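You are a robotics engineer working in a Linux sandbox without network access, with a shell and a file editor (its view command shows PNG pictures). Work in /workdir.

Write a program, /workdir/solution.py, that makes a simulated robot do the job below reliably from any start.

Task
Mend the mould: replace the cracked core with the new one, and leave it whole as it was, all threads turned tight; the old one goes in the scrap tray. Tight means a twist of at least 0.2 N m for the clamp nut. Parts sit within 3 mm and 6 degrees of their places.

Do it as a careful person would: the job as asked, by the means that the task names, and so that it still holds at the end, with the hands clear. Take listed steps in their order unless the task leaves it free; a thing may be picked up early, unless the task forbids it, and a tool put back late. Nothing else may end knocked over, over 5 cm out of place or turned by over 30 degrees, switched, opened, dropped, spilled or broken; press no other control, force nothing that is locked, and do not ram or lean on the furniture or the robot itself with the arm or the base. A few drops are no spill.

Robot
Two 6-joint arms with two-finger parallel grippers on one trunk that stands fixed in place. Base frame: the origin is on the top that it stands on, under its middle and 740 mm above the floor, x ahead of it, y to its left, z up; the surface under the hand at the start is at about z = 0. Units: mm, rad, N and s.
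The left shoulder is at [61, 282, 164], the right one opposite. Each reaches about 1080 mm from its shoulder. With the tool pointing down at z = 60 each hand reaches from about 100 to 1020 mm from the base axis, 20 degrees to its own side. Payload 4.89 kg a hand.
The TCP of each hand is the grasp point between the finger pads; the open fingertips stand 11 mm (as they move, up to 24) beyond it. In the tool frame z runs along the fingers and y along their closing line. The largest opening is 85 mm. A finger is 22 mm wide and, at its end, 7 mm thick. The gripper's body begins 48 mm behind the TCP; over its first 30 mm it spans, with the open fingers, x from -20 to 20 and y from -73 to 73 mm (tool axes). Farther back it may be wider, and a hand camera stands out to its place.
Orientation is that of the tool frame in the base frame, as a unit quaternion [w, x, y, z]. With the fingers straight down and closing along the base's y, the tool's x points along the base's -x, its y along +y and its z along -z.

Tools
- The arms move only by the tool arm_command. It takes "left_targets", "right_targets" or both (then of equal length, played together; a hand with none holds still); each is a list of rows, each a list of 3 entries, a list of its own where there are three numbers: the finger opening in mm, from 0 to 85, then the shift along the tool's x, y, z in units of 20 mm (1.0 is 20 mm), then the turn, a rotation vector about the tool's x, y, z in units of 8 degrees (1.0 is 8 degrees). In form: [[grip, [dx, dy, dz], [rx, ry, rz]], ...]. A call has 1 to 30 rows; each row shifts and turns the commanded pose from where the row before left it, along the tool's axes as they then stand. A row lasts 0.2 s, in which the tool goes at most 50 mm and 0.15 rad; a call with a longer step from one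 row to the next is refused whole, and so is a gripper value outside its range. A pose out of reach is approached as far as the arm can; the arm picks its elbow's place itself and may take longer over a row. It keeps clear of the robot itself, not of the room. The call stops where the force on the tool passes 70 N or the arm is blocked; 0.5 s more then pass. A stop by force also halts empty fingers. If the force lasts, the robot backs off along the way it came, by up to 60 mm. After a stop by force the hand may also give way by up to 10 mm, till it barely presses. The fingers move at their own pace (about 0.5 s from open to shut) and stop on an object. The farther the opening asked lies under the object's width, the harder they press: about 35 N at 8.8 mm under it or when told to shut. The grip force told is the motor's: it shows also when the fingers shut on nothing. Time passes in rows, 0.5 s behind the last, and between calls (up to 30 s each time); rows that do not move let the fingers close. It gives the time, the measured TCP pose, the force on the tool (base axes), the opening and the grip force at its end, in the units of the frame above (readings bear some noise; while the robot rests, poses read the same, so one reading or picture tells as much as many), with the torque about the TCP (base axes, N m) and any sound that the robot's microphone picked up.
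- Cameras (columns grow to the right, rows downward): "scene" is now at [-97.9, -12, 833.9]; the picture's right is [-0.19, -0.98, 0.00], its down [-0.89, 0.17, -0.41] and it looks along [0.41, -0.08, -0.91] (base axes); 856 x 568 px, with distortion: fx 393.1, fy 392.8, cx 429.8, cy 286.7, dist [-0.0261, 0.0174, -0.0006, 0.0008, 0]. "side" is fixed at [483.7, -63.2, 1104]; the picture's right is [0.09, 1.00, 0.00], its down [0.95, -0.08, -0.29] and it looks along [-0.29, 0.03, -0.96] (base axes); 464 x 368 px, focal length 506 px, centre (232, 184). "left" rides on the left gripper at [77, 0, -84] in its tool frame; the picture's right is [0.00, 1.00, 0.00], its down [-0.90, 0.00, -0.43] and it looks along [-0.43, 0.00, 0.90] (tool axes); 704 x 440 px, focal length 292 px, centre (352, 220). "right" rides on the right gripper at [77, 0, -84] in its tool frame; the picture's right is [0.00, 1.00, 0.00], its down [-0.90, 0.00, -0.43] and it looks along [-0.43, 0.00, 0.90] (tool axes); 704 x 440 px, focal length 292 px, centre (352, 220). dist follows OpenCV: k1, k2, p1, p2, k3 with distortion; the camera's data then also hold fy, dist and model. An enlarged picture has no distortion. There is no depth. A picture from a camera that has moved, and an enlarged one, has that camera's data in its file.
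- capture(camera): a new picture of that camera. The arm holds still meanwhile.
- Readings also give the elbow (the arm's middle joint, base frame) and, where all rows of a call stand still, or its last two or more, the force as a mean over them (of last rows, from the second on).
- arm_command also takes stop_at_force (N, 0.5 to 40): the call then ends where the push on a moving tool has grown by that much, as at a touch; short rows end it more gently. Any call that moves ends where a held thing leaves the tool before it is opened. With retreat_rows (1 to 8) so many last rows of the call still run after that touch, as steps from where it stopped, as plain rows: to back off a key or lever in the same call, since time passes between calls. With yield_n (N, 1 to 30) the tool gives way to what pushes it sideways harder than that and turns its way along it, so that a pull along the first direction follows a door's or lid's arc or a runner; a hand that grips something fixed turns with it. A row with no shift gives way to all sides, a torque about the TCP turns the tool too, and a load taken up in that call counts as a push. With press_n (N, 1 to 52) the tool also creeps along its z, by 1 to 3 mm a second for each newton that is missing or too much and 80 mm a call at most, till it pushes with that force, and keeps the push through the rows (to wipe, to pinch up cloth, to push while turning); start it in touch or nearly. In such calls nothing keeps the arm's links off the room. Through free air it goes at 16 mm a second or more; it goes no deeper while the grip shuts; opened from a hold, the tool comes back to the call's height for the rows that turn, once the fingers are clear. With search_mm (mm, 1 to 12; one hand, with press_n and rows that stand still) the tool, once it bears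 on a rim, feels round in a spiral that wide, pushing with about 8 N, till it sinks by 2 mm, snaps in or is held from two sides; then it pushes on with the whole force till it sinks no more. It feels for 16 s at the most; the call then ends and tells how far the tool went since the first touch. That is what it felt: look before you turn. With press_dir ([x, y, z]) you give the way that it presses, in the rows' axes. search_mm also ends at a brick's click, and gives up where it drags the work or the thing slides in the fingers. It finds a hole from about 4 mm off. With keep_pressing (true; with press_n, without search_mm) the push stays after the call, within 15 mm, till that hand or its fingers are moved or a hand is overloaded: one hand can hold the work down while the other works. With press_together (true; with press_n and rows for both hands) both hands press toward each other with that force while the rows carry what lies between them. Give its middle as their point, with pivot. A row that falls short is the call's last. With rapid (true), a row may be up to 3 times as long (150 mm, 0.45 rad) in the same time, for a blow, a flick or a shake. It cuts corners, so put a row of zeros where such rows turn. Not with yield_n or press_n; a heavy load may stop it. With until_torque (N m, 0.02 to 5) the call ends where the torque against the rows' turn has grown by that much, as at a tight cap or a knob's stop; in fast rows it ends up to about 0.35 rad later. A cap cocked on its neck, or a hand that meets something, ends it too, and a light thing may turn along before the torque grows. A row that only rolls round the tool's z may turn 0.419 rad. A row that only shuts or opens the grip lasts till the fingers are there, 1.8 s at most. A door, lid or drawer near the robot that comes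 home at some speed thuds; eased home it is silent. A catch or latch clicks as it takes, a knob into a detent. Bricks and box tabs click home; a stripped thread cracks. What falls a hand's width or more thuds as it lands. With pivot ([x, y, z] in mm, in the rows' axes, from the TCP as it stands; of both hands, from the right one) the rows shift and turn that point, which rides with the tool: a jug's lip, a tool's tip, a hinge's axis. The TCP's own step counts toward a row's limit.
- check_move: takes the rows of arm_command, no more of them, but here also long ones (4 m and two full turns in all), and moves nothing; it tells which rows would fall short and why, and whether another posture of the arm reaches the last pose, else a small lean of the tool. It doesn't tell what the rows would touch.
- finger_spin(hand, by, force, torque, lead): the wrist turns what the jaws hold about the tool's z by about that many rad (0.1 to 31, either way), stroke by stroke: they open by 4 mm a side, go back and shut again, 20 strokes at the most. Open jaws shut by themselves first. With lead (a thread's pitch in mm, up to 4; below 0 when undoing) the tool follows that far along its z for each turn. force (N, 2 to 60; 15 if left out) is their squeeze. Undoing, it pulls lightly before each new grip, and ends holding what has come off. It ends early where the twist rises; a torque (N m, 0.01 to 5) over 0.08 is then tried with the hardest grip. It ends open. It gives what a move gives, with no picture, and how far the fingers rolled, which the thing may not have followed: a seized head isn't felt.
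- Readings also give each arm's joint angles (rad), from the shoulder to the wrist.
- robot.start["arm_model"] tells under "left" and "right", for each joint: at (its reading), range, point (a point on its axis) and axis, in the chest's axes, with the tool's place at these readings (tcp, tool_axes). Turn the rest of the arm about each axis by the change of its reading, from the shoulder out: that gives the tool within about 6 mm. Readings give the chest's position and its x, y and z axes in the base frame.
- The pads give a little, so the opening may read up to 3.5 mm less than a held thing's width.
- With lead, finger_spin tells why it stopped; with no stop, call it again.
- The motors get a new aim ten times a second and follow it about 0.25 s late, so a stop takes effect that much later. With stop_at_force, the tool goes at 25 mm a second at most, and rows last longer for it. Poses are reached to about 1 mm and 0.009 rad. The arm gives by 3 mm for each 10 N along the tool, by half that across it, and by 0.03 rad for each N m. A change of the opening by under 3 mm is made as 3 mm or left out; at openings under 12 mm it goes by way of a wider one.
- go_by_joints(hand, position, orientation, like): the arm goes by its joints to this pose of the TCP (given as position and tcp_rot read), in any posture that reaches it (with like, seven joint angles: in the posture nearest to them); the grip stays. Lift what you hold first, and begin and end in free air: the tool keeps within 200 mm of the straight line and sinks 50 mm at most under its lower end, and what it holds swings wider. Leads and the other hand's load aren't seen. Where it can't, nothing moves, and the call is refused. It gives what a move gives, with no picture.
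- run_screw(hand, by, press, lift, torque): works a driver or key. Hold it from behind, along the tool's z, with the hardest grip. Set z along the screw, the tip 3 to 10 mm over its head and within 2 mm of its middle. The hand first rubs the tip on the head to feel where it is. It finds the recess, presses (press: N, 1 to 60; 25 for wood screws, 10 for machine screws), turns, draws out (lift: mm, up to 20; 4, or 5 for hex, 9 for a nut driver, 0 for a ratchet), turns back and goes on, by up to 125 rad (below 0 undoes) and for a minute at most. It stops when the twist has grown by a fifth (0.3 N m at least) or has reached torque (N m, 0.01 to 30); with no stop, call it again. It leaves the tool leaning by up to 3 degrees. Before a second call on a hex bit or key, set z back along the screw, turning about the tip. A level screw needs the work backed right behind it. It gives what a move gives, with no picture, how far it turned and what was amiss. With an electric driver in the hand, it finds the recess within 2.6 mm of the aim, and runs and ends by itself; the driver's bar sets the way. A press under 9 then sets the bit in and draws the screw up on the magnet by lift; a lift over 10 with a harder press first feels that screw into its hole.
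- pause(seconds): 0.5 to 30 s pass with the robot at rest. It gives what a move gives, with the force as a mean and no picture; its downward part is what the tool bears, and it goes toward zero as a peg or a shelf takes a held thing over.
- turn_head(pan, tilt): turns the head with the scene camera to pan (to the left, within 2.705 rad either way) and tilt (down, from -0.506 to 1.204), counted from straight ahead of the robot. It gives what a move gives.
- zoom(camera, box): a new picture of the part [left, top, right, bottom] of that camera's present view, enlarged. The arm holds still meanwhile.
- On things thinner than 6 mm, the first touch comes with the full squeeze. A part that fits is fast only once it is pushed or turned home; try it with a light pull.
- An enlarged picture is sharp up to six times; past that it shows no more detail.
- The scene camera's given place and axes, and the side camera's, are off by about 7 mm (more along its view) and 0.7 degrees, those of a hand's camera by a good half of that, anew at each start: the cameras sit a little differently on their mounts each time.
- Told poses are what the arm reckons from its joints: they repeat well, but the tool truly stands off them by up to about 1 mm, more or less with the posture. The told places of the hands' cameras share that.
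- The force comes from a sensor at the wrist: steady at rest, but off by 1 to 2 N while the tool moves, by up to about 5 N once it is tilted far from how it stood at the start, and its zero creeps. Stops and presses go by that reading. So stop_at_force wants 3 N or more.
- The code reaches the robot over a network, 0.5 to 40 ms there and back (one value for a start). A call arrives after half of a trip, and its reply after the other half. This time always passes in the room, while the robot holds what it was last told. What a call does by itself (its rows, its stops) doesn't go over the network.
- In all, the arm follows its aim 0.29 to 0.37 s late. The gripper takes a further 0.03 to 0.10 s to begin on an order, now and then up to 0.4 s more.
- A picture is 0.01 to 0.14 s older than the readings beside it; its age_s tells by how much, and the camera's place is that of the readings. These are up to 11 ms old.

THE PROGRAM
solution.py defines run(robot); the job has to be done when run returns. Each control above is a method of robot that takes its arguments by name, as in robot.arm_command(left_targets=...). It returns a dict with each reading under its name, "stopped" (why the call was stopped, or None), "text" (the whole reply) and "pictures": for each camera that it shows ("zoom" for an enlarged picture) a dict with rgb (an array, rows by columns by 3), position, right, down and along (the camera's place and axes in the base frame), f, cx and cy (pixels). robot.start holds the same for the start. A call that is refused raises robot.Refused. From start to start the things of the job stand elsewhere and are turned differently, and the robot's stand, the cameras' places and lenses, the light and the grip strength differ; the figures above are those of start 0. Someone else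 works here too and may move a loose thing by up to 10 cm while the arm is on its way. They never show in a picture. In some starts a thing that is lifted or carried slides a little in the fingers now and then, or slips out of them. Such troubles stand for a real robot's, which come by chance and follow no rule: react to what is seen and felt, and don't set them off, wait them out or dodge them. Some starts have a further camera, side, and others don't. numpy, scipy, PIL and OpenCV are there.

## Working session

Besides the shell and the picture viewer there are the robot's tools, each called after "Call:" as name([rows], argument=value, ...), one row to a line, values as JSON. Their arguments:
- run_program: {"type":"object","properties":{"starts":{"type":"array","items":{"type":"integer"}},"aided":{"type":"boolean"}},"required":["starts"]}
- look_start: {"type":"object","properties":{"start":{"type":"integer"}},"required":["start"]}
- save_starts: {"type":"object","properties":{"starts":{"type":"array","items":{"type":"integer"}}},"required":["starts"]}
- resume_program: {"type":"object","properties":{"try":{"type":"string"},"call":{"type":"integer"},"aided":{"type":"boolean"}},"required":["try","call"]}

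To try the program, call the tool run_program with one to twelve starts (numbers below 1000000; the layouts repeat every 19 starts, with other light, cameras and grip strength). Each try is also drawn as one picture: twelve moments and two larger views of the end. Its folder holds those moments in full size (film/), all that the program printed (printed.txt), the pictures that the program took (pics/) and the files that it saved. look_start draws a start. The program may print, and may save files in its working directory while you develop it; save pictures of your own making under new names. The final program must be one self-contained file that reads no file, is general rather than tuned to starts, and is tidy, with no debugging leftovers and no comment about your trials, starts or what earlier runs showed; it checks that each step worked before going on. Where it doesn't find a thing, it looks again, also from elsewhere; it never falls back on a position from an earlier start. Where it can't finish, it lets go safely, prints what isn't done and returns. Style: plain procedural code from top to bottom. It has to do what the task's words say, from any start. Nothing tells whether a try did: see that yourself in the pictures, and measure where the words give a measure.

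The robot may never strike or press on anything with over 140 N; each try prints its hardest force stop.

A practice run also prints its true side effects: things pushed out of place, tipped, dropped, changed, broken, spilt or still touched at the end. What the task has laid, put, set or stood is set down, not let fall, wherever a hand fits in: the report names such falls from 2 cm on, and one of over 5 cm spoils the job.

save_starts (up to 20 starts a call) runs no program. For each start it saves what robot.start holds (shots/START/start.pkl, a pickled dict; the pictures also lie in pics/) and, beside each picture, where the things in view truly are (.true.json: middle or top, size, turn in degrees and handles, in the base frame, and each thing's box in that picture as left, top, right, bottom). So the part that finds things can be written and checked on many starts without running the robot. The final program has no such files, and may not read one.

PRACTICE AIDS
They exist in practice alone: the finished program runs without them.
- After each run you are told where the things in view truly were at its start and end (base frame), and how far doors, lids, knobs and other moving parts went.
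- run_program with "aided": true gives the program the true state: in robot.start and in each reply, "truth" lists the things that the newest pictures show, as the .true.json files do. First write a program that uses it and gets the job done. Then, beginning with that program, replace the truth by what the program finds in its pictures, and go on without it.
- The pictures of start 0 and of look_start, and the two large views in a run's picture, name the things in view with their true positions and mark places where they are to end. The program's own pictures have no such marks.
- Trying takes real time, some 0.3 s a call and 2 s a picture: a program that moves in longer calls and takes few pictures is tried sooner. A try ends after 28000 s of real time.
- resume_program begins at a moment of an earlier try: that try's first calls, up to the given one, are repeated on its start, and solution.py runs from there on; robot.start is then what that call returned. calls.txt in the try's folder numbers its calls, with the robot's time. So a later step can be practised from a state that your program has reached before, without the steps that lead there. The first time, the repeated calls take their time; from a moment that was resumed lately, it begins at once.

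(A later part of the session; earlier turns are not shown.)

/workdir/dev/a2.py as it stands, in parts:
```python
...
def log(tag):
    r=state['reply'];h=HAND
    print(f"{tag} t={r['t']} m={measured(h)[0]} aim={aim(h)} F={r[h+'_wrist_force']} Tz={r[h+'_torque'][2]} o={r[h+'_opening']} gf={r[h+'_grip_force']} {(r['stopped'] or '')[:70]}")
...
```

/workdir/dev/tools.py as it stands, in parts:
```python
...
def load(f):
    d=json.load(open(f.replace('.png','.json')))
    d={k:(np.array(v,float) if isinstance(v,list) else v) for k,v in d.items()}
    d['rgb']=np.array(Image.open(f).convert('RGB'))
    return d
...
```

View /tmp/m1.png

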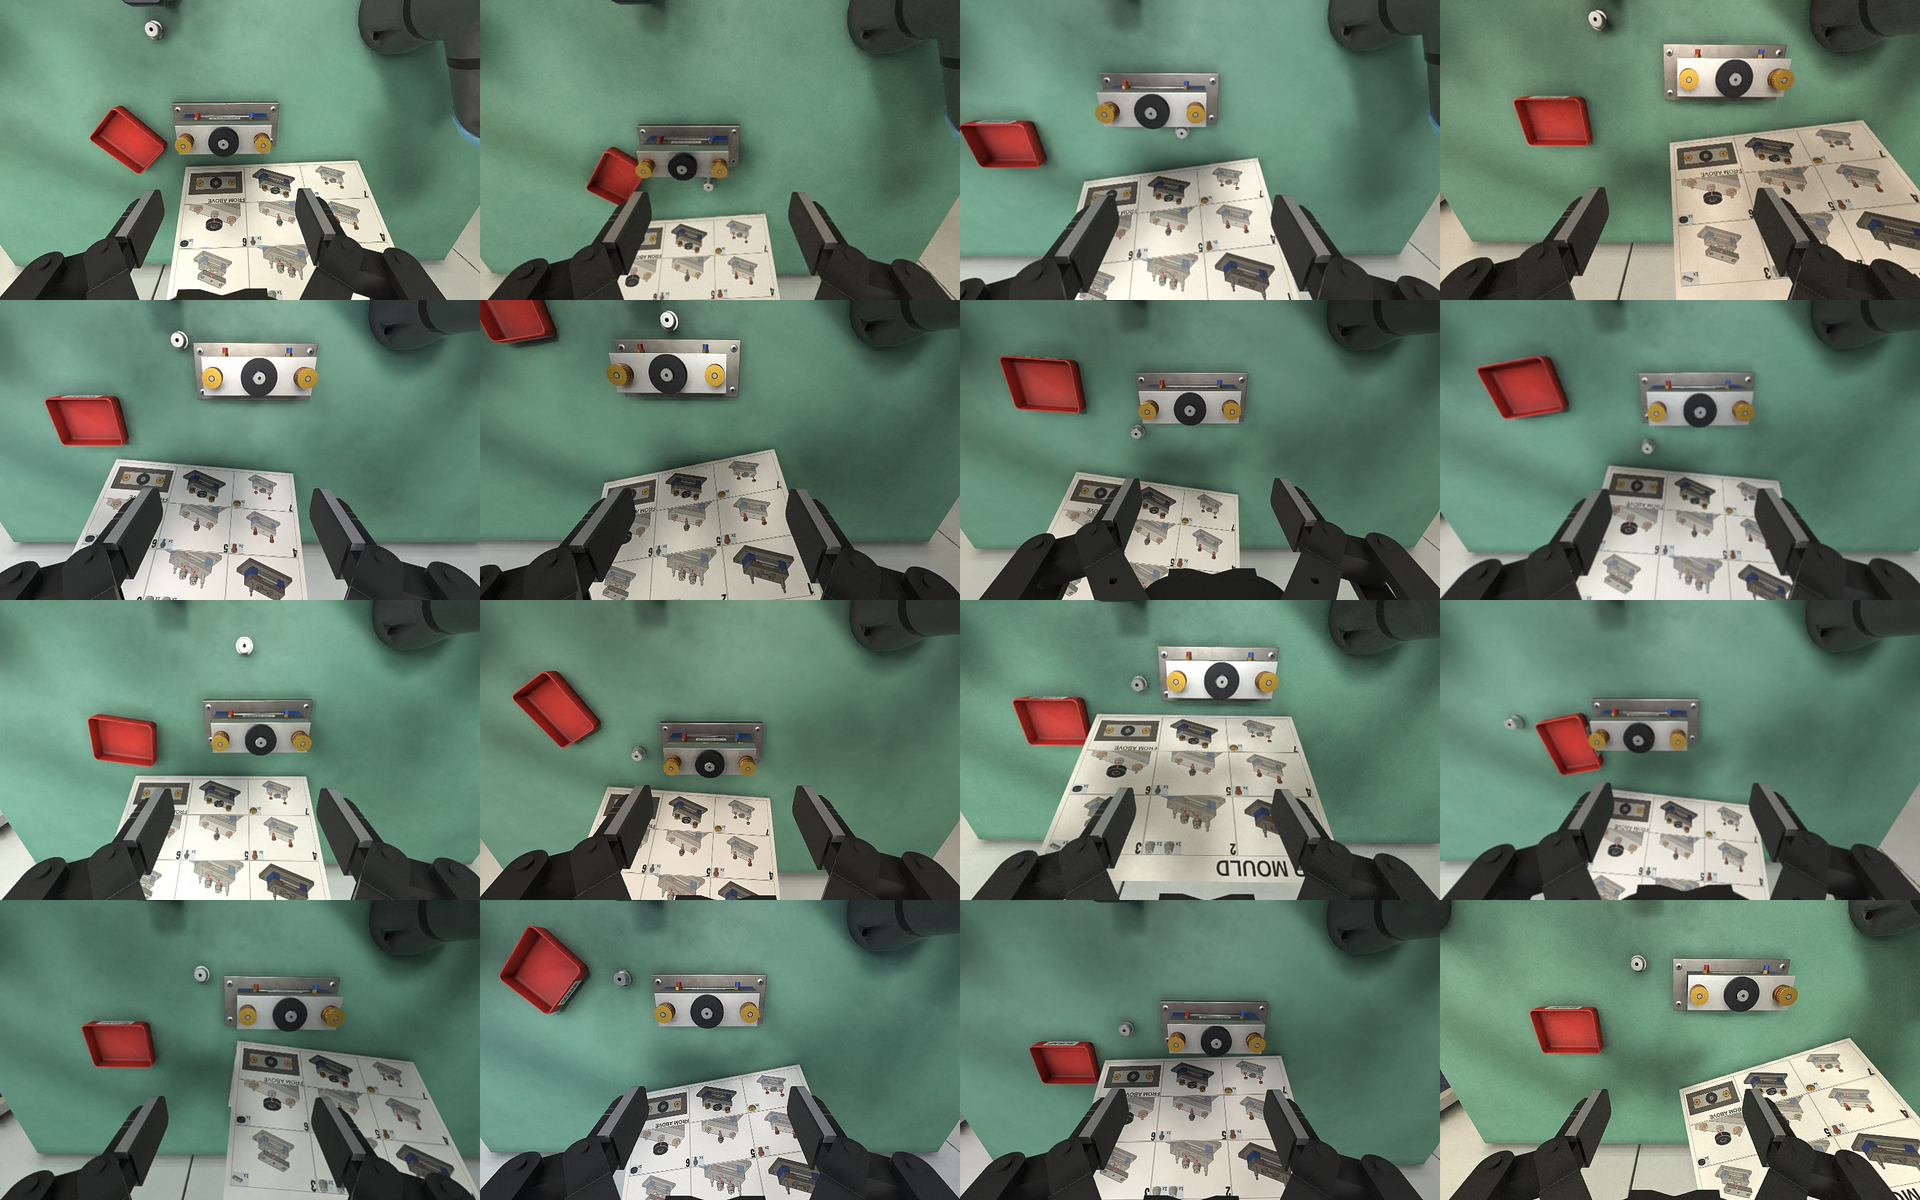

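View /tmp/m2.png

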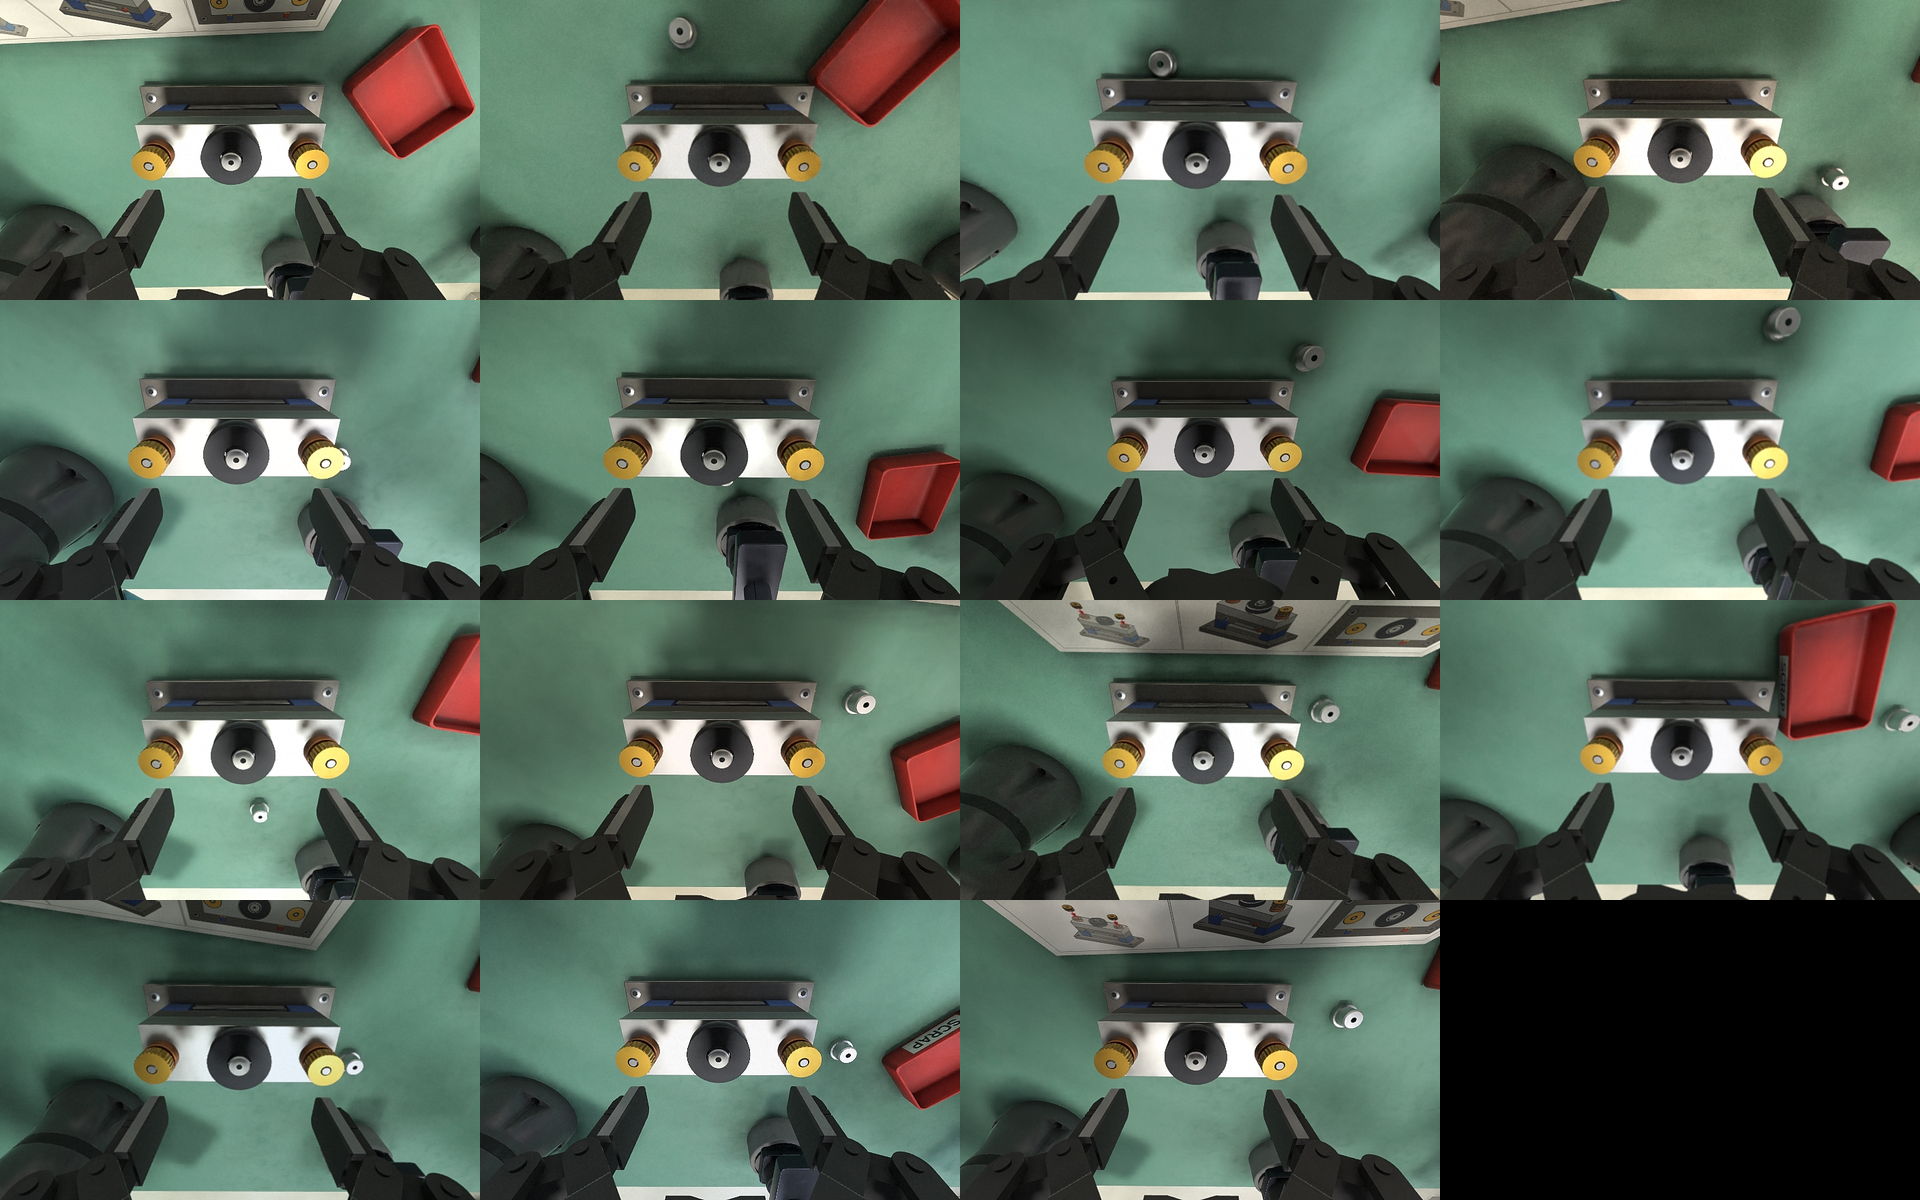

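```bash
cd /workdir/dev; cat > ds.py <<'E'
import json,glob,numpy as np,cv2
def loadd(f):
    d=json.load(open(f[:-4]+'.json'))
    for k in('position','right','down','along','pose'):
        if k in d:d[k]=np.array(d[k],float)
    d['rgb']=cv2.imread(f)[...,::-1].copy()
    d['file']=f
    return d
def truth(d,name):
    return [t for t in d['truth'] if t['name']==name and 'centre' in t]
RUNS=sorted(r for r in glob.glob('/workdir/runs/01[567]_*') if glob.glob(r+'/d*calib.png'))
E
python3 - <<'E'
import sys;sys.path.insert(0,'/workdir/dev')
from ds import *
np.set_printoptions(precision=2,suppress=True,linewidth=200)
import matplotlib
E
python3 - <<'E'
import sys;sys.path.insert(0,'/workdir/dev')
from ds import *
np.set_printoptions(precision=2,suppress=True,linewidth=200)
for r in RUNS:
    out=[]
    for f in sorted(glob.glob(r+'/d*survey.png'))[:2]+sorted(glob.glob(r+'/d*calib.png'))[:1]+sorted(glob.glob(r+'/d*hover*.png'))[:1]:
        d=loadd(f);x=cv2.GaussianBlur(d['rgb'].astype(np.float32),(0,0),1)+6
        a=np.log(x[...,0]/x[...,1]);b=np.log(x[...,1]/x[...,2])
        g=(a<-0.22)&(b>0)&(x[...,1]>50)
        out.append((np.percentile(a[g],[5,50,95]),np.percentile(b[g],[5,50,95]),int(np.median(x[...,1][g]))))
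    print(r[-11:],' | '.join(f'{a} {b} {m}' for a,b,m in out))
E
```

```text
/015_start1 [-0.34 -0.31 -0.27] [0.18 0.2  0.23] 142 | [-0.35 -0.31 -0.26] [0.18 0.2  0.23] 159 | [-0.33 -0.3  -0.25] [0.18 0.2  0.24] 140 | [-0.34 -0.29 -0.25] [0.18 0.2  0.24] 132
016_start11 [-0.35 -0.31 -0.26] [0.18 0.2  0.22] 135 | [-0.34 -0.3  -0.26] [0.17 0.19 0.23] 145 | [-0.33 -0.29 -0.24] [0.16 0.18 0.24] 147 | [-0.33 -0.29 -0.24] [0.17 0.2  0.25] 125
016_start16 [-0.35 -0.31 -0.28] [0.14 0.16 0.17] 142 | [-0.35 -0.32 -0.27] [0.14 0.16 0.17] 150 | [-0.34 -0.3  -0.26] [0.13 0.15 0.18] 153
/016_start8 [-0.35 -0.32 -0.27] [0.17 0.18 0.2 ] 145 | [-0.35 -0.31 -0.27] [0.16 0.18 0.2 ] 161 | [-0.33 -0.29 -0.25] [0.15 0.17 0.2 ] 162 | [-0.33 -0.3  -0.26] [0.16 0.17 0.19] 137
017_start10 [-0.4  -0.37 -0.31] [0.12 0.14 0.16] 136 | [-0.4  -0.37 -0.32] [0.12 0.14 0.16] 124 | [-0.39 -0.36 -0.3 ] [0.11 0.14 0.16] 127 | [-0.4  -0.33 -0.26] [0.11 0.13 0.16] 126
017_start12 [-0.38 -0.34 -0.27] [0.08 0.12 0.14] 149 | [-0.38 -0.34 -0.28] [0.09 0.11 0.14] 132 | [-0.37 -0.32 -0.27] [0.08 0.11 0.13] 137 | [-0.37 -0.31 -0.26] [0.08 0.11 0.14] 133
017_start13 [-0.35 -0.31 -0.27] [0.12 0.14 0.16] 127 | [-0.35 -0.32 -0.27] [0.13 0.14 0.16] 123 | [-0.35 -0.3  -0.26] [0.11 0.14 0.15] 131 | [-0.33 -0.29 -0.25] [0.11 0.14 0.16] 126
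017_start15 [-0.36 -0.32 -0.27] [0.09 0.12 0.14] 136 | [-0.36 -0.32 -0.26] [0.1  0.13 0.15] 145 | [-0.35 -0.31 -0.25] [0.09 0.12 0.14] 149 | [-0.37 -0.33 -0.27] [0.07 0.11 0.14] 144
017_start17 [-0.35 -0.32 -0.28] [0.16 0.17 0.19] 122 | [-0.35 -0.33 -0.28] [0.16 0.18 0.19] 122 | [-0.34 -0.31 -0.26] [0.14 0.17 0.19] 137
/017_start2 [-0.35 -0.32 -0.28] [0.16 0.18 0.19] 109 | [-0.35 -0.32 -0.27] [0.14 0.17 0.19] 123 | [-0.34 -0.31 -0.26] [0.14 0.17 0.2 ] 110 | [-0.34 -0.32 -0.28] [0.15 0.17 0.2 ] 118
/017_start3 [-0.36 -0.33 -0.28] [0.12 0.13 0.16] 153 | [-0.36 -0.33 -0.29] [0.11 0.14 0.16] 134 | [-0.35 -0.32 -0.27] [0.11 0.13 0.17] 147 | [-0.35 -0.31 -0.24] [0.11 0.13 0.17] 145
/017_start4 [-0.38 -0.33 -0.29] [0.13 0.16 0.18] 147 | [-0.38 -0.33 -0.28] [0.13 0.15 0.18] 157 | [-0.37 -0.33 -0.27] [0.13 0.16 0.18] 147 | [-0.35 -0.29 -0.26] [0.12 0.14 0.18] 165
/017_start5 [-0.31 -0.27 -0.24] [0.19 0.21 0.23] 134 | [-0.3  -0.27 -0.23] [0.18 0.21 0.23] 139 | [-0.29 -0.25 -0.22] [0.18 0.21 0.24] 132
/017_start6 [-0.32 -0.29 -0.25] [0.17 0.18 0.19] 138 | [-0.32 -0.29 -0.25] [0.16 0.18 0.2 ] 132 | [-0.31 -0.27 -0.23] [0.15 0.18 0.2 ] 125 | [-0.29 -0.26 -0.23] [0.15 0.17 0.19] 132
/017_start7 [-0.36 -0.33 -0.29] [0.15 0.17 0.19] 144 | [-0.36 -0.33 -0.29] [0.15 0.17 0.19] 140 | [-0.35 -0.31 -0.26] [0.13 0.16 0.19] 138 | [-0.35 -0.32 -0.29] [0.15 0.17 0.2 ] 134
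/017_start9 [-0.35 -0.32 -0.28] [0.13 0.15 0.16] 143 | [-0.35 -0.32 -0.27] [0.12 0.14 0.17] 141 | [-0.34 -0.31 -0.26] [0.12 0.14 0.17] 143 | [-0.34 -0.29 -0.25] [0.12 0.14 0.16] 158Traceback (most recent call last):
  File "<stdin>", line 4, in <module>
ModuleNotFoundError: No module named 'matplotlib'
```

```bash
cd /workdir/runs; python3 - <<'E'
import sys;sys.path.insert(0,'/workdir/dev')
from ds import *
ims=[]
def crop(f,u,v,h,k):
    im=cv2.imread(f)[v-h:v+h,u-h:u+h];return cv2.resize(im,(320,320),interpolation=cv2.INTER_CUBIC)
r='015_start1/'
ims=[crop(r+'d008_calib.png',232,222,40,4),crop(r+'d008_calib.png',348,215,45,4),crop(r+'d055_hover_clampnut.png',348,260,40,4),crop(r+'d043_hover_newcore.png',348,250,40,4),crop(r+'d042_traydone.png',346,212,40,4),crop(r+'d049_hover_cavityplate.png',348,122,50,4),
crop(r+'d035_cores.png',310,215,40,4),crop(r+'d035_cores.png',386,215,40,4),crop(r+'d048_coredone.png',348,225,40,4),crop(r+'d035_cores.png',335,48,40,4),crop(r+'d034_placed_cavityplate.png',348,268,60,4),crop(r+'d034_placed_cavityplate.png',348,355,40,4)]
cv2.imwrite('/tmp/m1.png',np.vstack([np.hstack(ims[:6]),np.hstack(ims[6:])]))
E
```

```text
(no output)
```

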